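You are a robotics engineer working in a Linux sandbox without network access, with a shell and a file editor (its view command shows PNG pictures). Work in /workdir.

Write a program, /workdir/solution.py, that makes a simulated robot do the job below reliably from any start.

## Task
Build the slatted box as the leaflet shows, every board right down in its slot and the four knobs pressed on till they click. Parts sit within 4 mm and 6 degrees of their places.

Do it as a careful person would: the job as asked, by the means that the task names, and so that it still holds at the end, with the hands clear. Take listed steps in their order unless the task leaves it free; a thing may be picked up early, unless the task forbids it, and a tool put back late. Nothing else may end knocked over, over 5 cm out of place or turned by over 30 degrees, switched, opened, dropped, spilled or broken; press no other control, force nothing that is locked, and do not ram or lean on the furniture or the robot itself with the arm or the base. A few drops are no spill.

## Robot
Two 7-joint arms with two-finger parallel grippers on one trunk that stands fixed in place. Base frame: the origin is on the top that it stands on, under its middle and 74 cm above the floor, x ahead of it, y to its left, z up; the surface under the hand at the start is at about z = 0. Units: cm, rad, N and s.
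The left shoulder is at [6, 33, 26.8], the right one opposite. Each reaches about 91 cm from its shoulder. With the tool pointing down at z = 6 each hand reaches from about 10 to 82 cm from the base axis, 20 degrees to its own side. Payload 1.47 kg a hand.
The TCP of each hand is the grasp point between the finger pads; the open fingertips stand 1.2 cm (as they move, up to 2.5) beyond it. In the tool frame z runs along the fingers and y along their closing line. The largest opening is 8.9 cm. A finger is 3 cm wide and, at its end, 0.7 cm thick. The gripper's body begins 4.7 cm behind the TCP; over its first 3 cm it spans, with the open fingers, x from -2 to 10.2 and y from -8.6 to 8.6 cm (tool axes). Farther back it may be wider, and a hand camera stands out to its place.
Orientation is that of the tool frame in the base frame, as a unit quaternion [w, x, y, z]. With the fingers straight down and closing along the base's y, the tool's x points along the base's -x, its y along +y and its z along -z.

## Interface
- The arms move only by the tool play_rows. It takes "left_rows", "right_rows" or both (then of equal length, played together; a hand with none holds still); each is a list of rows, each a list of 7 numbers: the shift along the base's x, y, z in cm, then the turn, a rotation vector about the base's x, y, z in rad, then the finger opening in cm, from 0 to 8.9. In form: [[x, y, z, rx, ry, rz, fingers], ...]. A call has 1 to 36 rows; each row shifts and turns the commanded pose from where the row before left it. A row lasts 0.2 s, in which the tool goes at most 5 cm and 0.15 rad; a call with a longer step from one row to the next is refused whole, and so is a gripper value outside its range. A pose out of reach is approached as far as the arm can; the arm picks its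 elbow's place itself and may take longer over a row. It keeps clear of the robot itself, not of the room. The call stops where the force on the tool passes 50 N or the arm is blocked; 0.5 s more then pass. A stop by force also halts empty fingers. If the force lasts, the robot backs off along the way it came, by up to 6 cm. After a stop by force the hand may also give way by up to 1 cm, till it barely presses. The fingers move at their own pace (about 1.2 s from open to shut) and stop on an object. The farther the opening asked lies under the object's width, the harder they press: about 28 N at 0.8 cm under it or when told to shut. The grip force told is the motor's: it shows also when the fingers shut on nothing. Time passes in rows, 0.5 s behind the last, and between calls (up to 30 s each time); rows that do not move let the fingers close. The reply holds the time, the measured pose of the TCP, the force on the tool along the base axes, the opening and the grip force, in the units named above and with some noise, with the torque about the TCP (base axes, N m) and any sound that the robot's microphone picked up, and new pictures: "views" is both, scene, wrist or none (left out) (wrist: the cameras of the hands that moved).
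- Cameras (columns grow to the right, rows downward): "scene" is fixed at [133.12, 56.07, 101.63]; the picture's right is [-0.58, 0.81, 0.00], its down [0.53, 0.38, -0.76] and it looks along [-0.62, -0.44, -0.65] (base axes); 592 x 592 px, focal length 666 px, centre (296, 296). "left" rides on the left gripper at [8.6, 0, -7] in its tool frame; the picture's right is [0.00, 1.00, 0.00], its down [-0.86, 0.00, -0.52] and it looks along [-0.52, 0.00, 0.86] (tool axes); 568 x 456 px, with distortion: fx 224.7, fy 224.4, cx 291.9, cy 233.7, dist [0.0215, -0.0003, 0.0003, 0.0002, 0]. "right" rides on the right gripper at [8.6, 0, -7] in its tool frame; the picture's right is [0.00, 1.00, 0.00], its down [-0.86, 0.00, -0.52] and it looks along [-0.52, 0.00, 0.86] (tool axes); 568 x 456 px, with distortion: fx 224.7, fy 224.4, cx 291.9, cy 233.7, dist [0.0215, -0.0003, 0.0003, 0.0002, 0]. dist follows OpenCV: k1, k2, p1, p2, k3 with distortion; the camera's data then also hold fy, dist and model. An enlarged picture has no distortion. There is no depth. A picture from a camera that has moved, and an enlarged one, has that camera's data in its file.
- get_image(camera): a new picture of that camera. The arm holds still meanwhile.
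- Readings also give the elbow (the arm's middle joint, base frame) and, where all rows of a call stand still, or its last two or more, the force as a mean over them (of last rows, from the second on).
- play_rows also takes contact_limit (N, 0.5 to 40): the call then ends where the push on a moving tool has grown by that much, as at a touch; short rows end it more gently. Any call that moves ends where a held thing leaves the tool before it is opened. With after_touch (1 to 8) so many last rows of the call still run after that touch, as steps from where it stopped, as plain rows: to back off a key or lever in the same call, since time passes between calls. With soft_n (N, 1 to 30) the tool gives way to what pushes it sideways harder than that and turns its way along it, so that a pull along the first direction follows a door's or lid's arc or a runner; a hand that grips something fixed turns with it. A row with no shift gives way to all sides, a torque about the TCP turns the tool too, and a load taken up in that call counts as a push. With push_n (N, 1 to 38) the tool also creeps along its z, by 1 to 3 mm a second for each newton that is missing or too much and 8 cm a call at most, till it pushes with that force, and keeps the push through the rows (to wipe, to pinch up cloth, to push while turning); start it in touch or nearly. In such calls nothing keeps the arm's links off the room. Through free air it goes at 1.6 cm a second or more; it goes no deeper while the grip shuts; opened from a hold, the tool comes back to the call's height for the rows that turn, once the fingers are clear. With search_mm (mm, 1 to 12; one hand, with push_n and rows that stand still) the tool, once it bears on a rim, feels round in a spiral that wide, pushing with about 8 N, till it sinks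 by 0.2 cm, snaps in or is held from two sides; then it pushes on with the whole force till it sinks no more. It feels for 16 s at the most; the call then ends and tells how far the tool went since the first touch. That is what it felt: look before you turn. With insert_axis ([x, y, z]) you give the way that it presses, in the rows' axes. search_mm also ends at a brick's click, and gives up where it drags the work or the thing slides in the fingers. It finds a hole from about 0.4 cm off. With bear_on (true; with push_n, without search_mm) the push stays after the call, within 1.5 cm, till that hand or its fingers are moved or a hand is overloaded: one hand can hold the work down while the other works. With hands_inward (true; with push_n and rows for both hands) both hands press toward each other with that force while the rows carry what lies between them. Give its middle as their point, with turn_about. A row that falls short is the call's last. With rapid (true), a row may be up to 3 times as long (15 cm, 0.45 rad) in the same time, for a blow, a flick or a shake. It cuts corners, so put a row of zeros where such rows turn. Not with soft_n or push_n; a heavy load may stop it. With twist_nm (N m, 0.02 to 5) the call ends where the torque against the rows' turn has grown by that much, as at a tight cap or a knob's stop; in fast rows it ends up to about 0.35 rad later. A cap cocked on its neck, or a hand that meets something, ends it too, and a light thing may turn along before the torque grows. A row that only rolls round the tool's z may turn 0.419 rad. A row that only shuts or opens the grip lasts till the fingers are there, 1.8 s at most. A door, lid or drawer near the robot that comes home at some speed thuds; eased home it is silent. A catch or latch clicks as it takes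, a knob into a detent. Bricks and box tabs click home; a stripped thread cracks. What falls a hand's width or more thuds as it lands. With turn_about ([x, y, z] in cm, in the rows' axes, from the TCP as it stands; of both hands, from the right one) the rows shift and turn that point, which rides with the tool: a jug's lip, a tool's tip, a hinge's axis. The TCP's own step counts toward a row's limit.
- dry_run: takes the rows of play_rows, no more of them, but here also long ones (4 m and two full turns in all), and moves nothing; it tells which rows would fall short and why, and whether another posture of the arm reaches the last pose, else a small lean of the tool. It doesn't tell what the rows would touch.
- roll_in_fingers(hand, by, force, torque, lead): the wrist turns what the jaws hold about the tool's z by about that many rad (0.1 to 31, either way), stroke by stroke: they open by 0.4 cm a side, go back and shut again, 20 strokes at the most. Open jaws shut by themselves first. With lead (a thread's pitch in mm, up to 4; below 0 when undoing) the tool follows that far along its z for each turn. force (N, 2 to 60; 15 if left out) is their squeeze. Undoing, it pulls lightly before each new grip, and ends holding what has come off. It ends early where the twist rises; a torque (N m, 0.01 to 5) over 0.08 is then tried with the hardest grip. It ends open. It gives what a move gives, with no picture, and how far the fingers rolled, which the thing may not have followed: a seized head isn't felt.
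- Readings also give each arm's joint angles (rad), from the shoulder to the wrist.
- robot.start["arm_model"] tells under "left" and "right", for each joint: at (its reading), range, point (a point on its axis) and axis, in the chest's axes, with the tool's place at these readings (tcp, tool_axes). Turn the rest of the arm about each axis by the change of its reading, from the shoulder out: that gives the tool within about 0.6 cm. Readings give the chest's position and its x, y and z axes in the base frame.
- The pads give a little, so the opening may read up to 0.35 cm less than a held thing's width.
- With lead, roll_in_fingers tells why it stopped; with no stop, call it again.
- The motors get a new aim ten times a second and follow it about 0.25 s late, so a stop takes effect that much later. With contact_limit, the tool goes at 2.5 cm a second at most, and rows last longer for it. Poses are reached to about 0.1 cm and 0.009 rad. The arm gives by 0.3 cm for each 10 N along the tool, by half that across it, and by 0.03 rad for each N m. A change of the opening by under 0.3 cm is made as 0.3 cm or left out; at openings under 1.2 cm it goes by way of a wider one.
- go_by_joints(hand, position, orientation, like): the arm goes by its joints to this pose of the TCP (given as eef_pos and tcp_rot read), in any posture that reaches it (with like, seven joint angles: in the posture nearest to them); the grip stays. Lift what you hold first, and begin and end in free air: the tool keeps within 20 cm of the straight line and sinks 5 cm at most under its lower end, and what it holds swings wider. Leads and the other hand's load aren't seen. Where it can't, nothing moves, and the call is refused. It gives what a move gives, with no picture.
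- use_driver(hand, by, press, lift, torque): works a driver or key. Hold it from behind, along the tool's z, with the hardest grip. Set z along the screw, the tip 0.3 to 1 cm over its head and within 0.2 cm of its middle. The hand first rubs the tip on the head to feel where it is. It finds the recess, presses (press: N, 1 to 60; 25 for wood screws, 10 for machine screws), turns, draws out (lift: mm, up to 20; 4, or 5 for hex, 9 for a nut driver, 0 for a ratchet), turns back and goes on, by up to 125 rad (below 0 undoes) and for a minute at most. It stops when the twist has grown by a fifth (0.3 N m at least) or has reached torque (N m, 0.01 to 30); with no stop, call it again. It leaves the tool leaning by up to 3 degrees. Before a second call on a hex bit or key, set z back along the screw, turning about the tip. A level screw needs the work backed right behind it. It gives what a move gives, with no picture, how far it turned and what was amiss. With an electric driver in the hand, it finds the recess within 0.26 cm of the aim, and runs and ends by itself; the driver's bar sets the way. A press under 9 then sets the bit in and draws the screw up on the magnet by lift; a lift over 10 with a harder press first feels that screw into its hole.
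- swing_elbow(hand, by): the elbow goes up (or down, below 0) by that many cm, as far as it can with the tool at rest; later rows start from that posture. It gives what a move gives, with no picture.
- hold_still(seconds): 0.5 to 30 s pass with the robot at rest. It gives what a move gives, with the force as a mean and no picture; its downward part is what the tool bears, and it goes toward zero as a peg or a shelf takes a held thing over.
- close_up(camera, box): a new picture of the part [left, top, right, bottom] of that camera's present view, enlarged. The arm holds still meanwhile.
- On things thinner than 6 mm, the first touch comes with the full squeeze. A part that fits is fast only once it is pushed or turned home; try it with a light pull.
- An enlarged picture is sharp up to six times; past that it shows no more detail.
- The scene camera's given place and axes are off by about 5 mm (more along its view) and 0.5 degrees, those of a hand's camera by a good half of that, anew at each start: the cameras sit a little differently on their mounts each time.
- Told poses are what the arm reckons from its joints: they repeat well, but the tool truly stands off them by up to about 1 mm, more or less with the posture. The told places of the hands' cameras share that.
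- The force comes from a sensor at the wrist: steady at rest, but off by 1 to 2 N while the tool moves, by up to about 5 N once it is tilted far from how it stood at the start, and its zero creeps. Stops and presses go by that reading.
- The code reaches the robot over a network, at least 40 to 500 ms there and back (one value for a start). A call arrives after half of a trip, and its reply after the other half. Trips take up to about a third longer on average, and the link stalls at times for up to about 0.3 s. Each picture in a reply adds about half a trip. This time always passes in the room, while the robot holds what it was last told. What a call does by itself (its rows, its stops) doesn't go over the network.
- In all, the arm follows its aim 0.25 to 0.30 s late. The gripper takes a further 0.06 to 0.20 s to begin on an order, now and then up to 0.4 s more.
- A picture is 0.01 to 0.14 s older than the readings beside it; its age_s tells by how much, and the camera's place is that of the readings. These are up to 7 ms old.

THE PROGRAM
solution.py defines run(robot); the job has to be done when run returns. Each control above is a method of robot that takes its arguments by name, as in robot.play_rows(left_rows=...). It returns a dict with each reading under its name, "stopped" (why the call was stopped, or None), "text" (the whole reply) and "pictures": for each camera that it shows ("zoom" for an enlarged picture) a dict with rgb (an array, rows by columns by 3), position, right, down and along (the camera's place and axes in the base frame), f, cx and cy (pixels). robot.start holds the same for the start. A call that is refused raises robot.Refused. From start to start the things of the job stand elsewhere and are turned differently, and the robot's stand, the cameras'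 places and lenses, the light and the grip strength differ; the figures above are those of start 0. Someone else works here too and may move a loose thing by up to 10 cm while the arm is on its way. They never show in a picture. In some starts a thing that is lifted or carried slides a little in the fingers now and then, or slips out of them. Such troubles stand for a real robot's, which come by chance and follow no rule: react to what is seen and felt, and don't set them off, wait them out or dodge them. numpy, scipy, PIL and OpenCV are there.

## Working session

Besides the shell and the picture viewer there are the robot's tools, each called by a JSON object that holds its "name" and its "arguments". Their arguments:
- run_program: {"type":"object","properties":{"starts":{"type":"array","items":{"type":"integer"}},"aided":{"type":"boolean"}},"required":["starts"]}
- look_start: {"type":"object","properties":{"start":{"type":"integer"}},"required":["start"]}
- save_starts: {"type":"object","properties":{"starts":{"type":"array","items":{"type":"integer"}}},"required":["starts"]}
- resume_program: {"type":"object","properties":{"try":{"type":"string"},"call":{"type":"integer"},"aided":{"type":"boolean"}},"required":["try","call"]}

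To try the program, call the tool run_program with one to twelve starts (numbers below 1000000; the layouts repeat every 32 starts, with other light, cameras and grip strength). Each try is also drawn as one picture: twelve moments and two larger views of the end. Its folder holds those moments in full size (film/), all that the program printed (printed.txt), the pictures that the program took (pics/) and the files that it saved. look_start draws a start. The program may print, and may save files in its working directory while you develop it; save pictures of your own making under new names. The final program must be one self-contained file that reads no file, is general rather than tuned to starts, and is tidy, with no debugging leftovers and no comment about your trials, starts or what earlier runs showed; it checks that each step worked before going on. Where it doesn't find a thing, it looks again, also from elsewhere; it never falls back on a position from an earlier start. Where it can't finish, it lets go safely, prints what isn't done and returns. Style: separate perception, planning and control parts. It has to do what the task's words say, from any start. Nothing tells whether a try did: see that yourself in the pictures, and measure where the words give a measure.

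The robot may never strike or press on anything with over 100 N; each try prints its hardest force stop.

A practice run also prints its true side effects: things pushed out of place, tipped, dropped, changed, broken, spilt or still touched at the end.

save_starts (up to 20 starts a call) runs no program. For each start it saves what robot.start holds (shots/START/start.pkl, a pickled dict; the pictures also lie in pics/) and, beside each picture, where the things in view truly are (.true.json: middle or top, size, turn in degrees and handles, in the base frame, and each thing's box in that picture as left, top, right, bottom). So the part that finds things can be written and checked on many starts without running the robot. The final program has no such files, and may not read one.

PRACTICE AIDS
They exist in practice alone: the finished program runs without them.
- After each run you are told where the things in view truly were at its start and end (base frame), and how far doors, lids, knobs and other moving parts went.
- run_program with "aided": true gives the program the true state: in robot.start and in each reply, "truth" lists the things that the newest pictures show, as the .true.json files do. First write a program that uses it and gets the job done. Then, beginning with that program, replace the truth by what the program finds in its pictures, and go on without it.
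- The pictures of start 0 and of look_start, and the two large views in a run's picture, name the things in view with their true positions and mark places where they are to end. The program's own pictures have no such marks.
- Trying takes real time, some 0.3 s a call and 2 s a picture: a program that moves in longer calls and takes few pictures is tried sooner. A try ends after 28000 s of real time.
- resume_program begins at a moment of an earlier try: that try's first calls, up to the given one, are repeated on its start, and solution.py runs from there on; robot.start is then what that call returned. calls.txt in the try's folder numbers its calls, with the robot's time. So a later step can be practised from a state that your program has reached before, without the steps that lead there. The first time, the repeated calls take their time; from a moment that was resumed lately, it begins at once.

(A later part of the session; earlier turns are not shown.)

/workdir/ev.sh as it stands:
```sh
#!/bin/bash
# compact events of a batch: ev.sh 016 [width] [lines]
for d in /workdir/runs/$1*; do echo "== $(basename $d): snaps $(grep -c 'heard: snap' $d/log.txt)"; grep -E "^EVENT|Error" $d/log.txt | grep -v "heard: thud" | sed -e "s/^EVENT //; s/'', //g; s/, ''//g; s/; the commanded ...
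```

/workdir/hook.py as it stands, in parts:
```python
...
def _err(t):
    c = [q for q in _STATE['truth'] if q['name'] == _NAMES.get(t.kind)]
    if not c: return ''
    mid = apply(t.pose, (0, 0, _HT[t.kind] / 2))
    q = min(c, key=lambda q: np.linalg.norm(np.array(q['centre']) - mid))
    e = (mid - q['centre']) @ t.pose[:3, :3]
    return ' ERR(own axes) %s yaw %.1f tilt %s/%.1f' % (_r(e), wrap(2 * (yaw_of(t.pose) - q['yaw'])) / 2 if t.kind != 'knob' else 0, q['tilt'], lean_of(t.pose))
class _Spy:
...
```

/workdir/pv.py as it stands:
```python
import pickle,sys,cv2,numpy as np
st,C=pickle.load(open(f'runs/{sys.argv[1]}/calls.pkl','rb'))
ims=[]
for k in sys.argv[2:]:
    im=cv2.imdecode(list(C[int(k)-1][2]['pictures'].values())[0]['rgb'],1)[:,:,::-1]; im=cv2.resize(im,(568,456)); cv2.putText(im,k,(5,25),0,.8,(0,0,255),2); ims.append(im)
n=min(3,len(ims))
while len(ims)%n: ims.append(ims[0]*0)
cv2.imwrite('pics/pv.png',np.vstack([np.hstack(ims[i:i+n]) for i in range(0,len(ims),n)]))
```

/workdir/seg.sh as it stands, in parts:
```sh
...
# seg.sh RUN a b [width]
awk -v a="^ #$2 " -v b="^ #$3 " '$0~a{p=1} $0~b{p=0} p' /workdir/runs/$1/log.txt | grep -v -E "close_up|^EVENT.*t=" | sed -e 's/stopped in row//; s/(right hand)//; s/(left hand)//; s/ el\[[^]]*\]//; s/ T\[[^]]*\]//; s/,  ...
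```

{"name": "run_program", "arguments": {"starts": [140,141,142,143,144,145,146,147,148,149,150,151], "aided": true}}

```text
start 140: the program ran to its end; ended at 407 s after 171 calls; force stops 0; side effects: none; picture: runs/024_start140/film.png
truly, at the start (base frame, cm): mortised floor board middle [57.1, 0.8, 0.9], turned -173.0 degrees; corner post middle [45.8, 43.3, 6.8], turned 157.0 degrees; corner post middle [48.2, 49.0, 6.8], turned 67.0 degrees; corner post middle [42.5, 51.4, 6.8], turned 157.0 degrees; corner post middle [40.1, 45.7, 6.8], turned -113.0 degrees; side slat middle [57.4, -21.0, 2.8], turned 93.0 degrees; side slat middle [65.8, -20.6, 2.8], turned 93.0 degrees; side slat middle [61.6, -20.8, 2.8], turned 93.0 degrees; side slat middle [53.2, -21.3, 2.8], turned 93.0 degrees; end board middle [48.6, 21.3, 5.4], turned -163.0 degrees; end board middle [46.0, 29.5, 5.4], turned -163.0 degrees; divider board middle [47.3, 25.4, 5.4], turned -163.0 degrees; post knob middle [42.0, -40.0, 1.2], turned -68.0 degrees; post knob middle [45.2, -34.5, 1.2], turned 113.0 degrees; post knob middle [36.5, -20.5, 1.2], turned 34.0 degrees; post knob middle [35.6, -5.9, 1.2], turned 70.0 degrees
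truly, at the end (base frame, cm): mortised floor board middle [57.1, 0.9, 0.9], turned -173.0 degrees; corner post middle [66.9, 8.4, 6.4], turned -173.0 degrees; corner post middle [48.3, 49.0, 6.8], turned 68.0 degrees; corner post middle [68.4, -3.9, 6.4], turned 97.0 degrees; corner post middle [45.6, 5.7, 6.4], turned -83.0 degrees; side slat middle [57.4, -21.0, 2.8], turned 93.0 degrees; side slat middle [65.8, -20.6, 2.8], turned 93.0 degrees; side slat middle [61.6, -20.8, 2.8], turned 93.0 degrees; side slat middle [53.2, -21.3, 2.8], turned 93.0 degrees; end board middle [48.6, 21.3, 5.4], turned -163.0 degrees; end board middle [46.0, 29.5, 5.4], turned -163.0 degrees; divider board middle [47.3, 25.4, 5.4], turned -163.0 degrees; post knob middle [42.0, -40.0, 1.2], turned -68.0 degrees; post knob middle [45.2, -34.5, 1.2], turned 113.0 degrees; post knob middle [36.5, -20.5, 1.2], turned 34.0 degrees; post knob middle [35.6, -5.9, 1.2], turned 70.0 degrees
Can't go on: the post that has fallen can't be found.
Not done: post, 1 of 4.
Not done: divider, 1 of 1.
Not done: end board, 2 of 2.
Not done: green slat, 2 of 2.
Not done: cream slat, 2 of 2.
Not done: knob, 4 of 4.
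calls 171 real 481 cpu 53

start 141: the program ran to its end; ended at 562 s after 274 calls; force stops 0; side effects: none; picture: runs/024_start141/film.png
truly, at the start (base frame, cm): mortised floor board middle [50.9, -5.9, 0.9], turned 4.0 degrees; corner post middle [42.3, 21.0, 6.8], turned 172.0 degrees; corner post middle [43.2, 27.1, 6.8], turned 82.0 degrees; corner post middle [37.0, 28.0, 6.8], turned 172.0 degrees; corner post middle [36.1, 21.9, 6.8], turned -98.0 degrees; side slat middle [57.2, -29.5, 2.8], turned 85.0 degrees; side slat middle [65.6, -30.2, 2.8], turned 85.0 degrees; side slat middle [61.4, -29.8, 2.8], turned 85.0 degrees; side slat middle [53.1, -29.1, 2.8], turned 85.0 degrees; end board middle [57.7, 11.3, 5.4], turned 166.0 degrees; end board middle [59.9, 19.6, 5.4], turned 166.0 degrees; divider board middle [58.8, 15.4, 5.4], turned 166.0 degrees; post knob middle [44.6, -27.1, 1.2], turned 58.0 degrees; post knob middle [37.6, -39.0, 1.2], turned -64.0 degrees; post knob middle [34.9, -32.1, 1.2], turned -125.0 degrees; post knob middle [38.9, -19.7, 1.2], turned 166.0 degrees
truly, at the end (base frame, cm): mortised floor board middle [50.9, -6.0, 0.9], turned 4.0 degrees; corner post middle [62.0, -11.3, 6.4], turned 94.0 degrees; corner post middle [40.7, -12.9, 6.4], turned 4.0 degrees; corner post middle [61.1, 1.0, 6.4], turned -175.0 degrees; corner post middle [39.8, -0.5, 6.4], turned -86.0 degrees; side slat middle [50.5, 0.5, 4.1], turned 4.0 degrees; side slat middle [65.6, -30.5, 2.8], turned 85.0 degrees; side slat middle [61.4, -29.8, 2.8], turned 85.0 degrees; side slat middle [53.1, -29.1, 2.8], turned 85.0 degrees; end board middle [39.9, -6.7, 6.4], turned 94.0 degrees; end board middle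 [61.9, -5.1, 6.4], turned 94.0 degrees; divider board middle [50.9, -6.0, 5.2], turned 94.0 degrees; post knob middle [44.6, -27.1, 1.2], turned 58.0 degrees; post knob middle [37.6, -39.0, 1.2], turned -64.0 degrees; post knob middle [34.9, -32.1, 1.2], turned -125.0 degrees; post knob middle [38.9, -19.7, 1.2], turned 166.0 degrees
Can't go on: the green slat that has fallen can't be found.
Not done: green slat, 1 of 2.
Not done: cream slat, 2 of 2.
Not done: knob, 4 of 4.
calls 274 real 715 cpu 94

start 142: the program ran to its end; ended at 1188 s after 573 calls; force stops 0; side effects: none; picture: runs/024_start142/film.png
truly, at the start (base frame, cm): mortised floor board middle [57.3, 10.8, 0.9], turned -164.0 degrees; corner post middle [54.9, 45.3, 6.8], turned 166.0 degrees; corner post middle [56.3, 51.3, 6.8], turned 76.0 degrees; corner post middle [50.3, 52.8, 6.8], turned 166.0 degrees; corner post middle [48.8, 46.8, 6.8], turned -104.0 degrees; side slat middle [60.4, -14.3, 2.8], turned 64.0 degrees; side slat middle [67.9, -18.0, 2.8], turned 64.0 degrees; side slat middle [64.1, -16.1, 2.8], turned 64.0 degrees; side slat middle [56.6, -12.5, 2.8], turned 64.0 degrees; end board middle [49.2, 27.4, 5.4], turned 156.0 degrees; end board middle [52.7, 35.3, 5.4], turned 156.0 degrees; divider board middle [50.9, 31.3, 5.4], turned 156.0 degrees; post knob middle [29.1, -34.4, 1.2], turned -27.0 degrees; post knob middle [43.2, -32.4, 1.2], turned -120.0 degrees; post knob middle [42.6, -20.4, 1.2], turned -177.0 degrees; post knob middle [39.7, -2.5, 1.2], turned -105.0 degrees
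truly, at the end (base frame, cm): mortised floor board middle [57.2, 10.8, 0.9], turned -164.0 degrees; corner post middle [65.8, 19.8, 6.4], turned -164.0 degrees; corner post middle [69.2, 7.9, 6.4], turned 106.0 degrees; corner post middle [48.7, 1.9, 6.4], turned 16.0 degrees; corner post middle [45.2, 13.8, 6.4], turned -74.0 degrees; side slat middle [55.5, 17.0, 4.1], turned 16.0 degrees; side slat middle [59.1, 4.7, 4.1], turned 16.0 degrees; side slat middle [59.1, 4.7, 8.7], turned 16.0 degrees; side slat middle [55.5, 17.1, 8.7], turned 16.0 degrees; end board middle [67.8, 13.9, 6.4], turned 107.0 degrees; end board middle [46.7, 7.8, 6.4], turned 106.0 degrees; divider board middle [57.2, 10.8, 5.2], turned 106.0 degrees; post knob middle [48.7, 1.9, 12.4], turned 19.0 degrees; post knob middle [45.2, 13.8, 12.4], turned -74.0 degrees; post knob middle [65.8, 19.8, 12.4], turned -138.0 degrees; post knob middle [69.2, 7.9, 12.4], turned -90.0 degrees
calls 573 real 1428 cpu 179

start 143: the program ran to its end; ended at 474 s after 220 calls; force stops 0; side effects: none; picture: runs/024_start143/film.png
truly, at the start (base frame, cm): mortised floor board middle [50.1, -4.8, 0.9], turned -159.0 degrees; corner post middle [50.3, 32.4, 6.8], turned 171.0 degrees; corner post middle [51.2, 38.6, 6.8], turned 81.0 degrees; corner post middle [45.1, 39.5, 6.8], turned 171.0 degrees; corner post middle [44.1, 33.4, 6.8], turned -99.0 degrees; side slat middle [59.1, -33.8, 2.8], turned 73.0 degrees; side slat middle [67.2, -36.3, 2.8], turned 73.0 degrees; side slat middle [63.2, -35.1, 2.8], turned 73.0 degrees; side slat middle [55.1, -32.6, 2.8], turned 73.0 degrees; end board middle [42.4, 14.3, 5.4], turned 179.0 degrees; end board middle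 [42.5, 22.9, 5.4], turned 179.0 degrees; divider board middle [42.4, 18.6, 5.4], turned 179.0 degrees; post knob middle [47.9, -44.9, 1.2], turned -171.0 degrees; post knob middle [47.1, -31.5, 1.2], turned -88.0 degrees; post knob middle [29.0, -21.9, 1.2], turned 57.0 degrees; post knob middle [35.7, -21.9, 1.2], turned -100.0 degrees
truly, at the end (base frame, cm): mortised floor board middle [50.2, -4.8, 0.9], turned -158.0 degrees; corner post middle [62.4, -6.7, 6.4], turned 112.0 degrees; corner post middle [42.5, -14.5, 6.4], turned 21.0 degrees; corner post middle [57.9, 4.9, 6.4], turned -159.0 degrees; corner post middle [37.9, -3.0, 6.4], turned -68.0 degrees; side slat middle [47.8, 1.2, 4.1], turned 21.0 degrees; side slat middle [63.5, -25.1, 2.1], turned 72.0 degrees; side slat middle [63.1, -35.0, 2.8], turned 73.0 degrees; side slat middle [55.1, -32.6, 2.8], turned 73.0 degrees; end board middle [39.9, -8.8, 6.4], turned 112.0 degrees; end board middle [60.4, -0.9, 6.4], turned 111.0 degrees; divider board middle [50.2, -4.9, 5.2], turned 111.0 degrees; post knob middle [47.9, -44.9, 1.2], turned -171.0 degrees; post knob middle [47.1, -31.5, 1.2], turned -88.0 degrees; post knob middle [29.0, -21.9, 1.2], turned 57.0 degrees; board holder middle [42.4, 18.6, 1.2], turned 89.0 degrees
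Can't go on: the right arm can't get to [60. 18. 24.].
Not done: green slat, 1 of 2.
Not done: cream slat, 2 of 2.
Not done: knob, 4 of 4.
calls 220 real 602 cpu 61

start 144: the program ran to its end; ended at 2128 s after 987 calls; force stops 0; side effects: none; picture: runs/024_start144/film.png
truly, at the start (base frame, cm): mortised floor board middle [48.1, 0.6, 0.9], turned 154.0 degrees; corner post middle [35.9, 27.5, 6.8], turned 165.0 degrees; corner post middle [37.5, 33.5, 6.8], turned 75.0 degrees; corner post middle [31.6, 35.1, 6.8], turned 165.0 degrees; corner post middle [29.9, 29.1, 6.8], turned -105.0 degrees; side slat middle [52.9, -24.6, 2.8], turned 84.0 degrees; side slat middle [61.3, -25.4, 2.8], turned 84.0 degrees; side slat middle [57.1, -25.0, 2.8], turned 84.0 degrees; side slat middle [48.8, -24.2, 2.8], turned 84.0 degrees; end board middle [50.5, 22.4, 5.4], turned 161.0 degrees; end board middle [53.3, 30.5, 5.4], turned 161.0 degrees; divider board middle [51.9, 26.4, 5.4], turned 161.0 degrees; post knob middle [36.7, -39.7, 1.2], turned 150.0 degrees; post knob middle [36.2, -34.3, 1.2], turned 100.0 degrees; post knob middle [36.6, -22.8, 1.2], turned 42.0 degrees; post knob middle [42.9, -19.4, 1.2], turned -10.0 degrees
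truly, at the end (base frame, cm): mortised floor board middle [48.1, 0.6, 0.9], turned 154.0 degrees; corner post middle [60.5, 1.5, 6.4], turned 154.0 degrees; corner post middle [55.0, -9.7, 6.4], turned 64.0 degrees; corner post middle [35.8, -0.2, 6.4], turned -26.0 degrees; corner post middle [41.3, 10.9, 6.4], turned -116.0 degrees; side slat middle [45.3, -5.2, 4.1], turned -26.0 degrees; side slat middle [51.0, 6.5, 4.1], turned -26.0 degrees; side slat middle [45.3, -5.2, 8.7], turned -26.0 degrees; side slat middle [51.0, 6.4, 8.7], turned -26.0 degrees; end board middle [58.0, -4.1, 6.4], turned -116.0 degrees; end board middle [38.4, 5.6, 6.4], turned 64.0 degrees; divider board middle [48.2, 0.6, 5.2], turned 64.0 degrees; post knob middle [35.8, -0.2, 12.4], turned -27.0 degrees; post knob middle [60.5, 1.5, 12.4], turned 137.0 degrees; post knob middle [55.0, -9.7, 12.4], turned 47.0 degrees; post knob middle [41.3, 10.9, 12.4], turned 15.0 degrees
calls 987 real 2386 cpu 305

start 145: the program ran to its end; ended at 1012 s after 488 calls; force stops 0; side effects: none; picture: runs/024_start145/film.png
truly, at the start (base frame, cm): mortised floor board middle [57.7, -3.4, 0.9], turned -72.0 degrees; corner post middle [61.9, 30.1, 6.8], turned 167.0 degrees; corner post middle [63.3, 36.1, 6.8], turned 77.0 degrees; corner post middle [57.3, 37.5, 6.8], turned 167.0 degrees; corner post middle [55.9, 31.5, 6.8], turned -103.0 degrees; side slat middle [59.6, -36.9, 2.8], turned 89.0 degrees; side slat middle [68.0, -37.0, 2.8], turned 89.0 degrees; side slat middle [63.8, -37.0, 2.8], turned 89.0 degrees; side slat middle [55.4, -36.8, 2.8], turned 89.0 degrees; end board middle [46.2, 19.0, 5.4], turned -178.0 degrees; end board middle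 [45.9, 27.6, 5.4], turned -178.0 degrees; divider board middle [46.1, 23.3, 5.4], turned -178.0 degrees; post knob middle [43.7, -44.5, 1.2], turned 23.0 degrees; post knob middle [42.1, -28.6, 1.2], turned -174.0 degrees; post knob middle [34.2, -34.5, 1.2], turned -6.0 degrees; post knob middle [40.3, -7.9, 1.2], turned -143.0 degrees
truly, at the end (base frame, cm): mortised floor board middle [57.7, -3.4, 0.9], turned -72.0 degrees; corner post middle [66.9, -11.7, 6.4], turned 108.0 degrees; corner post middle [55.2, -15.5, 6.4], turned 18.0 degrees; corner post middle [60.3, 8.7, 6.4], turned -162.0 degrees; corner post middle [48.5, 4.8, 6.4], turned -72.0 degrees; side slat middle [63.9, -1.5, 4.1], turned 108.0 degrees; side slat middle [51.6, -5.5, 4.1], turned -72.0 degrees; side slat middle [51.6, -5.5, 8.7], turned 108.0 degrees; side slat middle [63.9, -1.4, 8.7], turned -72.0 degrees; end board middle [61.2, -13.8, 6.4], turned -162.0 degrees; end board middle [54.2, 6.9, 6.4], turned -162.0 degrees; divider board middle [57.7, -3.4, 5.2], turned -162.0 degrees; post knob middle [60.3, 8.7, 12.4], turned 77.0 degrees; post knob middle [55.2, -15.5, 12.4], turned -152.0 degrees; post knob middle [66.9, -11.7, 12.4], turned 11.0 degrees; post knob middle [48.5, 4.8, 12.4], turned -123.0 degrees
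calls 488 real 1272 cpu 160

start 146: the program ran to its end; ended at 1165 s after 523 calls; force stops 0; side effects: none; picture: runs/024_start146/film.png
truly, at the start (base frame, cm): mortised floor board middle [56.4, -11.7, 0.9], turned 13.0 degrees; corner post middle [51.9, 28.2, 6.8], turned 149.0 degrees; corner post middle [55.1, 33.5, 6.8], turned 59.0 degrees; corner post middle [49.9, 36.7, 6.8], turned 149.0 degrees; corner post middle [46.6, 31.4, 6.8], turned -121.0 degrees; side slat middle [57.1, -43.6, 2.8], turned 114.0 degrees; side slat middle [64.7, -40.2, 2.8], turned 114.0 degrees; side slat middle [60.9, -41.9, 2.8], turned 114.0 degrees; side slat middle [53.2, -45.3, 2.8], turned 114.0 degrees; end board middle [63.6, 9.5, 5.4], turned -163.0 degrees; end board middle [61.1, 17.7, 5.4], turned -163.0 degrees; divider board middle [62.4, 13.6, 5.4], turned -163.0 degrees; post knob middle [36.4, -46.6, 1.2], turned 173.0 degrees; post knob middle [30.6, -25.6, 1.2], turned 7.0 degrees; post knob middle [55.7, -27.3, 1.2], turned -60.0 degrees; post knob middle [37.3, -29.3, 1.2], turned -41.0 degrees
truly, at the end (base frame, cm): mortised floor board middle [56.4, -11.7, 0.9], turned 12.0 degrees; corner post middle [68.2, -15.4, 6.4], turned 103.0 degrees; corner post middle [47.3, -20.1, 6.4], turned 12.0 degrees; corner post middle [65.5, -3.3, 6.4], turned -167.0 degrees; corner post middle [44.6, -8.0, 6.4], turned -78.0 degrees; side slat middle [57.8, -18.1, 4.1], turned 13.0 degrees; side slat middle [55.0, -5.4, 4.1], turned -167.0 degrees; side slat middle [57.9, -18.0, 8.7], turned -168.0 degrees; side slat middle [55.1, -5.4, 8.7], turned -167.0 degrees; end board middle [67.1, -9.4, 6.4], turned -78.0 degrees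; end board middle [45.6, -14.1, 6.4], turned 103.0 degrees; divider board middle [56.4, -11.6, 5.2], turned -78.0 degrees; post knob middle [65.5, -3.3, 12.4], turned -136.0 degrees; post knob middle [47.3, -20.1, 12.4], turned -57.0 degrees; post knob middle [68.3, -15.4, 12.4], turned -56.0 degrees; post knob middle [44.6, -8.0, 12.4], turned -16.0 degrees
calls 523 real 1358 cpu 161

start 147: the program ran to its end; ended at 1161 s after 551 calls; force stops 0; side effects: none; picture: runs/024_start147/film.png
truly, at the start (base frame, cm): mortised floor board middle [58.4, -11.4, 0.9], turned 163.0 degrees; corner post middle [63.0, 29.5, 6.8], turned 153.0 degrees; corner post middle [65.8, 35.0, 6.8], turned 63.0 degrees; corner post middle [60.3, 37.8, 6.8], turned 153.0 degrees; corner post middle [57.5, 32.3, 6.8], turned -117.0 degrees; side slat middle [57.4, -35.8, 2.8], turned 83.0 degrees; side slat middle [65.8, -36.8, 2.8], turned 83.0 degrees; side slat middle [61.6, -36.3, 2.8], turned 83.0 degrees; side slat middle [53.3, -35.3, 2.8], turned 83.0 degrees; end board middle [54.6, 5.5, 5.4], turned -164.0 degrees; end board middle [52.3, 13.8, 5.4], turned -164.0 degrees; divider board middle [53.5, 9.6, 5.4], turned -164.0 degrees; post knob middle [35.2, -41.9, 1.2], turned 22.0 degrees; post knob middle [41.9, -29.8, 1.2], turned -130.0 degrees; post knob middle [42.0, -39.2, 1.2], turned 56.0 degrees; post knob middle [39.2, -19.6, 1.2], turned 6.0 degrees
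truly, at the end (base frame, cm): mortised floor board middle [58.4, -11.4, 0.9], turned 163.0 degrees; corner post middle [70.5, -8.7, 6.4], turned 162.0 degrees; corner post middle [46.4, -14.1, 6.4], turned -17.0 degrees; corner post middle [50.1, -2.3, 6.4], turned -107.0 degrees; corner post middle [66.8, -20.5, 6.4], turned 73.0 degrees; side slat middle [56.5, -17.6, 4.1], turned -17.0 degrees; side slat middle [60.4, -5.2, 4.1], turned -18.0 degrees; side slat middle [56.6, -17.6, 8.7], turned -17.0 degrees; side slat middle [60.4, -5.2, 8.7], turned -17.0 degrees; end board middle [68.9, -14.7, 6.4], turned -107.0 degrees; end board middle [48.0, -8.0, 6.4], turned 72.0 degrees; divider board middle [58.4, -11.4, 5.2], turned -107.0 degrees; post knob middle [66.8, -20.5, 12.4], turned 50.0 degrees; post knob middle [50.1, -2.3, 12.4], turned -103.0 degrees; post knob middle [70.5, -8.7, 12.4], turned 98.0 degrees; post knob middle [46.4, -14.1, 12.4], turned -34.0 degrees
calls 551 real 1428 cpu 195

start 148: the program ran to its end; ended at 425 s after 198 calls; force stops 0; side effects: none; picture: runs/024_start148/film.png
truly, at the start (base frame, cm): mortised floor board middle [58.0, -1.1, 0.9], turned 158.0 degrees; corner post middle [51.2, 34.9, 6.8], turned -158.0 degrees; corner post middle [48.8, 40.6, 6.8], turned 112.0 degrees; corner post middle [43.1, 38.2, 6.8], turned -158.0 degrees; corner post middle [45.5, 32.5, 6.8], turned -68.0 degrees; side slat middle [59.6, -31.3, 2.8], turned 93.0 degrees; side slat middle [68.0, -30.9, 2.8], turned 93.0 degrees; side slat middle [63.8, -31.1, 2.8], turned 93.0 degrees; side slat middle [55.4, -31.6, 2.8], turned 93.0 degrees; end board middle [60.8, 18.2, 5.4], turned 179.0 degrees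; end board middle [60.9, 26.8, 5.4], turned 179.0 degrees; divider board middle [60.9, 22.5, 5.4], turned 179.0 degrees; post knob middle [44.4, -42.8, 1.2], turned -140.0 degrees; post knob middle [24.1, -24.3, 1.2], turned 163.0 degrees; post knob middle [41.0, -34.6, 1.2], turned -116.0 degrees; post knob middle [42.5, -20.1, 1.2], turned 79.0 degrees
truly, at the end (base frame, cm): mortised floor board middle [58.0, -1.1, 0.9], turned 158.0 degrees; corner post middle [50.3, 8.6, 6.4], turned -111.0 degrees; corner post middle [65.6, -10.8, 6.4], turned 68.0 degrees; corner post middle [70.2, 0.7, 6.4], turned 158.0 degrees; corner post middle [45.7, -2.9, 6.4], turned -22.0 degrees; side slat middle [59.6, -31.3, 2.8], turned 93.0 degrees; side slat middle [68.0, -30.9, 2.8], turned 93.0 degrees; side slat middle [63.8, -31.1, 2.8], turned 93.0 degrees; side slat middle [55.4, -31.6, 2.8], turned 93.0 degrees; end board middle [59.6, 18.2, 5.4], turned 179.0 degrees; end board middle [60.9, 26.8, 5.4], turned 179.0 degrees; divider board middle [58.0, -1.1, 5.2], turned 68.0 degrees; post knob middle [44.4, -42.8, 1.2], turned -140.0 degrees; post knob middle [24.1, -24.3, 1.2], turned 163.0 degrees; post knob middle [41.0, -34.6, 1.2], turned -116.0 degrees; post knob middle [42.5, -20.1, 1.2], turned 79.0 degrees
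Can't go on: the end board that has fallen can't be found.
Not done: end board, 2 of 2.
Not done: green slat, 2 of 2.
Not done: cream slat, 2 of 2.
Not done: knob, 4 of 4.
calls 198 real 543 cpu 66

start 149: the program ran to its end; ended at 309 s after 150 calls; force stops 0; side effects: sc post0 on the floor; picture: runs/024_start149/film.png
truly, at the start (base frame, cm): mortised floor board middle [49.7, 5.5, 0.9], turned 7.0 degrees; corner post middle [67.7, 41.8, 6.8], turned -157.0 degrees; corner post middle [65.3, 47.5, 6.8], turned 113.0 degrees; corner post middle [59.6, 45.1, 6.8], turned -157.0 degrees; corner post middle [62.0, 39.3, 6.8], turned -67.0 degrees; side slat middle [58.1, -30.7, 2.8], turned 114.0 degrees; side slat middle [65.8, -27.3, 2.8], turned 114.0 degrees; side slat middle [62.0, -29.0, 2.8], turned 114.0 degrees; side slat middle [54.3, -32.5, 2.8], turned 114.0 degrees; end board middle [61.0, 22.3, 5.4], turned 153.0 degrees; end board middle [64.9, 30.0, 5.4], turned 153.0 degrees; divider board middle [62.9, 26.1, 5.4], turned 153.0 degrees; post knob middle [28.3, -37.1, 1.2], turned -165.0 degrees; post knob middle [41.8, -20.0, 1.2], turned 96.0 degrees; post knob middle [40.7, -27.8, 1.2], turned -21.0 degrees; post knob middle [40.2, -14.3, 1.2], turned -7.0 degrees
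truly, at the end (base frame, cm): mortised floor board middle [49.7, 5.5, 0.9], turned 7.0 degrees; corner post middle [103.4, 1.0, -72.7], turned 41.0 degrees; corner post middle [61.1, 0.6, 6.4], turned 97.0 degrees; corner post middle [38.4, 10.4, 6.4], turned -83.0 degrees; corner post middle [39.8, -1.9, 6.4], turned 7.0 degrees; side slat middle [58.1, -30.7, 2.8], turned 114.0 degrees; side slat middle [65.8, -27.3, 2.8], turned 114.0 degrees; side slat middle [62.0, -29.0, 2.8], turned 114.0 degrees; side slat middle [54.3, -32.5, 2.8], turned 114.0 degrees; end board middle [61.0, 22.3, 5.4], turned 153.0 degrees; end board middle [64.9, 30.0, 5.4], turned 153.0 degrees; divider board middle [62.9, 26.1, 5.4], turned 153.0 degrees; post knob middle [28.3, -37.1, 1.2], turned -165.0 degrees; post knob middle [41.8, -20.0, 1.2], turned 96.0 degrees; post knob middle [40.7, -27.8, 1.2], turned -21.0 degrees; post knob middle [40.2, -14.3, 1.2], turned -7.0 degrees
Can't go on: the post that has fallen can't be found.
Not done: post, 1 of 4.
Not done: divider, 1 of 1.
Not done: end board, 2 of 2.
Not done: green slat, 2 of 2.
Not done: cream slat, 2 of 2.
Not done: knob, 4 of 4.
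calls 150 real 398 cpu 43

start 150: the program ran to its end; ended at 264 s after 130 calls; force stops 0; side effects: none; picture: runs/024_start150/film.png
truly, at the start (base frame, cm): mortised floor board middle [51.7, 0.2, 0.9], turned 64.0 degrees; corner post middle [48.2, 36.4, 6.8], turned 141.0 degrees; corner post middle [52.1, 41.3, 6.8], turned 51.0 degrees; corner post middle [47.2, 45.1, 6.8], turned 141.0 degrees; corner post middle [43.4, 40.3, 6.8], turned -129.0 degrees; side slat middle [59.2, -30.8, 2.8], turned 104.0 degrees; side slat middle [67.4, -28.7, 2.8], turned 104.0 degrees; side slat middle [63.3, -29.7, 2.8], turned 104.0 degrees; side slat middle [55.2, -31.8, 2.8], turned 104.0 degrees; end board middle [65.0, 22.6, 5.4], turned -164.0 degrees; end board middle [62.7, 30.9, 5.4], turned -164.0 degrees; divider board middle [63.8, 26.8, 5.4], turned -164.0 degrees; post knob middle [48.9, -45.2, 1.2], turned 169.0 degrees; post knob middle [43.3, -34.1, 1.2], turned -160.0 degrees; post knob middle [38.1, -23.3, 1.2], turned 146.0 degrees; post knob middle [48.3, -23.2, 1.2], turned 11.0 degrees
truly, at the end (base frame, cm): mortised floor board middle [51.7, 0.2, 0.9], turned 64.0 degrees; corner post middle [48.2, 36.4, 6.8], turned 141.0 degrees; corner post middle [52.1, 41.3, 6.8], turned 51.0 degrees; corner post middle [52.5, -12.1, 6.4], turned 63.0 degrees; corner post middle [43.3, 40.3, 6.8], turned -129.0 degrees; side slat middle [59.2, -30.8, 2.8], turned 104.0 degrees; side slat middle [67.4, -28.7, 2.8], turned 104.0 degrees; side slat middle [63.3, -29.7, 2.8], turned 104.0 degrees; side slat middle [55.2, -31.8, 2.8], turned 104.0 degrees; end board middle [65.0, 22.6, 5.4], turned -164.0 degrees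; end board middle [62.7, 30.9, 5.4], turned -164.0 degrees; divider board middle [63.8, 26.8, 5.4], turned -164.0 degrees; post knob middle [48.9, -45.2, 1.2], turned 169.0 degrees; post knob middle [43.3, -34.1, 1.2], turned -160.0 degrees; post knob middle [38.1, -23.3, 1.2], turned 146.0 degrees; post knob middle [48.3, -23.2, 1.2], turned 11.0 degrees
Can't go on: the post that has fallen can't be found.
Not done: post, 3 of 4.
Not done: divider, 1 of 1.
Not done: end board, 2 of 2.
Not done: green slat, 2 of 2.
Not done: cream slat, 2 of 2.
Not done: knob, 4 of 4.
calls 130 real 343 cpu 46

start 151: the program ran to its end; ended at 334 s after 152 calls; force stops 0; side effects: none; picture: runs/024_start151/film.png
truly, at the start (base frame, cm): mortised floor board middle [46.9, -3.7, 0.9], turned 88.0 degrees; corner post middle [64.4, 33.3, 6.8], turned -149.0 degrees; corner post middle [61.1, 38.6, 6.8], turned 121.0 degrees; corner post middle [55.8, 35.4, 6.8], turned -149.0 degrees; corner post middle [59.1, 30.1, 6.8], turned -59.0 degrees; side slat middle [48.5, -36.3, 2.8], turned 58.0 degrees; side slat middle [55.7, -40.7, 2.8], turned 58.0 degrees; side slat middle [52.1, -38.5, 2.8], turned 58.0 degrees; side slat middle [45.0, -34.1, 2.8], turned 58.0 degrees; end board middle [55.9, 13.2, 5.4], turned 172.0 degrees; end board middle [57.2, 21.7, 5.4], turned 172.0 degrees; divider board middle [56.5, 17.5, 5.4], turned 172.0 degrees; post knob middle [33.7, -38.8, 1.2], turned -35.0 degrees; post knob middle [25.0, -25.1, 1.2], turned -83.0 degrees; post knob middle [30.8, -27.8, 1.2], turned 43.0 degrees; post knob middle [35.5, -21.6, 1.2], turned -79.0 degrees
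truly, at the end (base frame, cm): mortised floor board middle [46.9, -3.7, 0.9], turned 88.0 degrees; corner post middle [53.4, 6.8, 6.4], turned 178.0 degrees; corner post middle [52.7, -14.6, 6.4], turned 88.0 degrees; corner post middle [40.3, -14.2, 6.4], turned -2.0 degrees; corner post middle [41.0, 7.2, 6.4], turned -92.0 degrees; side slat middle [48.5, -36.3, 2.8], turned 58.0 degrees; side slat middle [55.7, -40.7, 2.8], turned 58.0 degrees; side slat middle [52.1, -38.5, 2.8], turned 58.0 degrees; side slat middle [45.0, -34.1, 2.8], turned 58.0 degrees; end board middle [55.9, 13.6, 5.4], turned 172.0 degrees; end board middle [55.7, 11.0, 4.2], turned 172.0 degrees; divider board middle [46.8, -3.7, 5.2], turned 178.0 degrees; post knob middle [33.7, -38.8, 1.2], turned -35.0 degrees; post knob middle [25.0, -25.1, 1.2], turned -83.0 degrees; post knob middle [30.8, -27.8, 1.2], turned 43.0 degrees; post knob middle [35.5, -21.6, 1.2], turned -79.0 degrees
Can't go on: there is no way to bring the next end board to its place.
Not done: end board, 2 of 2.
Not done: green slat, 2 of 2.
Not done: cream slat, 2 of 2.
Not done: knob, 4 of 4.
calls 152 real 444 cpu 47
```

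```bash
cd /workdir; for s in 140 141 148 150; do echo == $s; grep -A14 -E "left the tool" runs/024_start$s/log.txt | grep -v -E "^ #|thud" | tail -n 7 | cut -c1-210; awk '/left the tool/{p=1} p&&/fit |misfit|ranked|find_/' runs/024_start$s/log.txt | tail -n 14 | head -5 | cut -c1-210; done
```

```text
== 140
== 141
== 148
== 150
```

```bash
cd /workdir && for s in 140 141 148 150; do echo == $s; grep -A22 -E "DROP" runs/024_start$s/log.txt | grep -v -E "close_up|thud|'by': 30" | tail -n 15 | sed -e 's/ el\[[^]]*\]//; s/ T\[[^]]*\]//; s/ F\[[^]]*\]//; s/, /,/g; s/(own axes)//; s/ t=[0-9.]*//' | cut -c1-170 | grep -v "^ #.*op [0-9.]*/0 *$" | head -9; done
```

```text
== 140
 #106 l 14x[0.0,0.01,-6.87] g4.1 {'contact_limit': 4} -> [44.02,-23.96,2.42] op 4.12/0 stopped in row 11 (left hand): TOUCH
   ranked [(0.93,[70.3,0.7,9.5],[0.2,0.7,-0.7]),(0.74,[70.0,-1.0,12.5],[-0.3,-0.7,-0.6]),(0.0,[78.9,-28.7,9.5],[-0.6,-0.3,0.7]),(0.0,[63.8,-39.9,16.3],[-0.4,-0.1,0.9])]
EVENT #118 find_fallen post -> True [70.3,0.9,9.3] lean 44  ERR [-5.34,2.11,-1.56] yaw -0.0 tilt 0/44.2 2s
== 141
EVENT DROP green slat [65.0,-33.0,9.0]
 #205 r 14x[0.01,-0.0,-6.83] g2.2 {'contact_limit': 4} -> [35.96,12.06,2.51] op 2.20/0 stopped in row 11 (right hand): TOUCH
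== 148
 #141 r 14x[-0.0,0.01,-6.86] g2.2 {'contact_limit': 4} -> [44.04,-11.98,2.54] op 2.20/0 stopped in row 11 (right hand): TOUCH
   ranked [(0.94,[59.6,18.3,5.4],[0.0,0.0,1.0]),(0.71,[59.6,18.3,5.4],[-0.0,-0.0,-1.0]),(0.65,[59.5,19.5,5.4],[-0.0,-0.0,1.0]),(0.54,[60.7,19.0,7.0],[-1.0,0.1,0.2])]
EVENT #150 find_fallen end board -> True [58.2,15.4,6.8] lean 94  ERR [2.84,-1.6,1.12] yaw 82.7 tilt 0/93.6 4s
== 150
 #59 l 14x[-0.02,0.01,-6.86] g4.1 {'contact_limit': 4} -> [44.03,23.99,2.33] op 4.13/0 stopped in row 11 (left hand): TOUCH
   ranked [(0.96,[43.2,40.3,7.0],[0.0,-0.0,1.0]),(0.96,[43.2,40.3,7.0],[0.0,-0.0,1.0]),(0.95,[43.2,40.3,7.0],[0.0,-0.0,1.0]),(0.95,[43.2,40.3,7.0],[0.0,-0.0,1.0])]
EVENT #69 find_fallen post -> True [42.5,41.9,7.3] lean 25  ERR [0.78,1.67,-0.3] yaw -2.2 tilt 0/25.0 3s
```

```bash
cd /workdir && ./ev.sh 024 120 26 | grep -A1 -E "start(143|144|151)" | sed -e 's/t=[0-9]* //g'; ./ev.sh 024 90 40 | grep -o -E "regain[^;]*;" | head -8
```

```text
== 024_start143: snaps 0
#64 lower post short 1.04;#67 lower post short 1.04;#71 lower post short 1.19;#91 lower post short 1.04;regain [0.349,-0.271,0.021,2.272,0.01,1.141,0.354];regained [0.009,-0.129,-0.007,1.569,0.0,1.702,0.002];DROP green slat [63.0,-24.0,24.0];#203 [59.75,9.67,24.59] right OOR 9: the arm is stretched; short by 0.7 cm and 0.017 rad);regain [0.688,1.056,-0.087,0.374,0.077,1.709,0.503];regained [0.002,-0.126,-0.002,1.567,0.002,1.702,0.0];#207 [57.99,9.75,27.6] right OOR 7: the arm is stretched; short by 1.4 cm and 0.0 rad);regain [0.646,1.004,0.216,0.38,-0.188,1.763,0.726];regained [0.106,-0.131,-0.096,1.573,-0.014,1.7,0.007];#211 [57.97,9.61,27.72] right OOR 7: the arm is stretched; short by 1.5 cm and 0.0 rad);#212 [57.97,9.72,27.62] right OOR 1: the arm is stretched; short by 1.0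 cm and 0.0 rad);regain [0.644,1.014,0.232,0.361,-0.201,1.773,0.728];regained [0.024,-0.129,-0.024,1.569,-0.002,1.703,0.005];#216 [58.02,9.61,27.66] right OOR 7: the arm is stretched; short by 1.9 cm and 0.0 rad);regain [0.642,0.984,0.194,0.414,-0.162,1.749,0.717];regained [0.01,-0.129,-0.007,1.571,-0.003,1.696,0.002];#220 [58.0,9.59,27.74] right OOR 7: the arm is stretched; short by 1.4 cm and 0.0 rad);
== 024_start144: snaps 4
DROP post [36.0,27.0,14.0];#92 ff post -> True [41.3,26.4,3.3] lean 88  E [-0.07,-0.13,-0.13];#101 ff post -> True [41.1,26.4,3.3] lean 94  E [0.07,0.09,0.01];rescue left post rims True tilt 16 roll 2 grasp [0.0,1.7,4.4] -> ([0.0,0.0,9.4],0) [41.0,11.0,1.0] cost 10.3 1s;#155 lower post short 0.86;DROP end board [52.0,19.0,25.0];#218 ff end board -> True [49.9,14.5,0.4] lean 90  E [-0.07,0.03,-0.09];#225 ff end board -> True [49.8,14.4,0.4] lean 91  E [-0.07,0.01,-0.01];rescue None 0s;righting None;dragging end board (left,[49.8,14.4,3.3],0,[8.5,-3.1,0.0]);#236 ff end board -> True [57.9,11.2,0.4] lean 91  E [-0.05,-0.02,0.03];#244 ff end board -> True [57.9,11.3,0.4] lean 91  E [0.03,0.04,-0.01];rescue right end board rims True tilt -20 roll -1 grasp [0.7,-2.4,2.8] -> ([-4.0,0.0,8.2],0) [51.0,22.0,1.0] cost 39.1 2;#314 lower end board short 0.67;#315 lower end board short 0.66;#471 [36.24,-13.24,17.97] (right hand): the held thing left the tool;#480 ff knob -> True [36.2,-16.3,1.3] lean 152  E [0.04,0.05,0.01];#489 ff knob -> True [36.2,-16.4,1.3] lean 148  E [0.01,0.1,-0.03];righting left lean 148 grasp tilt -38 world tilt -0 -> [37.0,19.0,3.0] lean 110 cost 40.5;#524 ff knob -> True [36.0,17.4,1.4] lean 112  E [-0.18,-0.11,0.0];#533 ff knob -> True [36.1,17.4,1.4] lean 114  E [-0.12,-0.03,-0.06];righting right lean 114 grasp tilt -38 world tilt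 0 -> [37.0,-25.0,2.0] lean 76 cost 25.4;#562 ff knob -> True [33.9,-20.9,1.3] lean 152  E [0.11,-0.07,0.04];#572 ff knob -> True [33.9,-20.8,1.3] lean 155  E [0.07,-0.07,0.01];righting right lean 155 grasp tilt 38 world tilt -38 -> [59.0,18.0,2.0] lean 79 cost 44.6;
--
== 024_start151: snaps 0
DROP end board [53.0,8.0,24.0];#143 ff end board -> True [55.9,11.6,5.0] lean 35  E [0.04,0.07,0.98];#150 ff end board -> True [55.7,11.0,4.1] lean 29  E [-0.0,0.01,-0.07];rescue None 0s;righting None;dragging end board None;
regain [0.086,0.042,0.154,2.061,0.009,0.695,-0.019];
regained [-0.03,-0.129,0.026,1.569,0.003,1.702,-0.007];
regain [0.07,-0.246,0.033,2.295,0.075,0.929,-0.354];
regained [-0.01,-0.129,0.009,1.571,0.0,1.698,-0.005];
regain [0.349,-0.271,0.021,2.272,0.01,1.141,0.354];
regained [0.009,-0.129,-0.007,1.569,0.0,1.702,0.002];
regain [0.688,1.056,-0.087,0.374,0.077,1.709,0.503];
regained [0.002,-0.126,-0.002,1.567,0.002,1.702,0.0];
```

```bash
cd /workdir && python pv.py 024_start151 146 149 150 2>&1 | tail -1; grep close_up runs/024_start151/log.txt | tail -4 | cut -c1-30;  grep -E "^EVENT" runs/024_start144/log.txt | grep -E "knob|righting" | tail -n +9 | sed -e 's/EVENT //; s/ERR.*//; s/find_fallen knob -> True//; s/grasp tilt/g/; s/world tilt/w/; s/cost.*//' | tr '\n' ';' | cut -c1-2200
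```

```text
 #143 close_up {'camera': 'sce
 #146 close_up {'camera': 'lef
 #149 close_up {'camera': 'lef
 #150 close_up {'camera': 'sce
#572  [33.9, -20.8, 1.3] lean 155  ;righting right lean 155 g 38 w -38 -> [59.0, 18.0, 2.0] lean 79 ;#598  [62.9, 17.9, 1.2] lean 173  ;#606  [63.0, 18.0, 1.2] lean 178  ;righting left lean 178 g -38 w 38 -> [37.0, 19.0, 2.0] lean 102 ;#632  [35.7, 17.1, 1.4] lean 113  ;#642  [35.7, 17.2, 1.4] lean 113  ;righting left lean 113 g -38 w -20 -> [37.0, 19.0, 2.0] lean 95 ;#667  [35.5, 16.8, 1.5] lean 112  ;#676  [35.6, 16.8, 1.5] lean 112  ;righting left lean 112 g -38 w -20 -> [36.0, 19.0, 2.0] lean 94 ;#700  [35.4, 16.9, 1.5] lean 112  ;#709  [35.5, 17.0, 1.5] lean 113  ;righting left lean 113 g -38 w -20 -> [37.0, 19.0, 2.0] lean 95 ;#734  [35.3, 16.9, 1.5] lean 112  ;#743  [35.5, 16.9, 1.5] lean 112  ;righting left lean 112 g -38 w -20 -> [37.0, 19.0, 2.0] lean 94 ;#767  [35.0, 17.1, 1.5] lean 111  ;#776  [35.0, 17.1, 1.5] lean 112  ;righting right lean 112 g -38 w -0 -> [37.0, -25.0, 2.0] lean 74 ;#805  [35.4, -22.6, 1.5] lean 113  ;#814  [35.5, -22.6, 1.5] lean 112  ;righting left lean 112 g -38 w 20 -> [36.0, 19.0, 2.0] lean 54 ;#831 lower knob short -0.41;#843  [34.4, 14.8, 1.2] lean 172  ;#852  [34.4, 14.7, 1.2] lean 177  ;righting left lean 177 g 38 w -38 -> [59.0, 18.0, 2.0] lean 107 ;#874  [60.7, 17.9, 1.4] lean 114  ;#882  [60.7, 17.9, 1.4] lean 114  ;righting left lean 114 g 38 w -0 -> [59.0, 18.0, 2.0] lean 76 ;#906  [64.7, 17.9, 1.4] lean 113  ;#913  [64.7, 17.9, 1.4] lean 114  ;righting left lean 114 g -38 w 38 -> [36.0, 19.0, 1.0] lean 38 ;#939  [36.2, 18.8, 1.1] lean 0  ;#948  [36.3, 18.7, 1.2] lean 0  ;
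```

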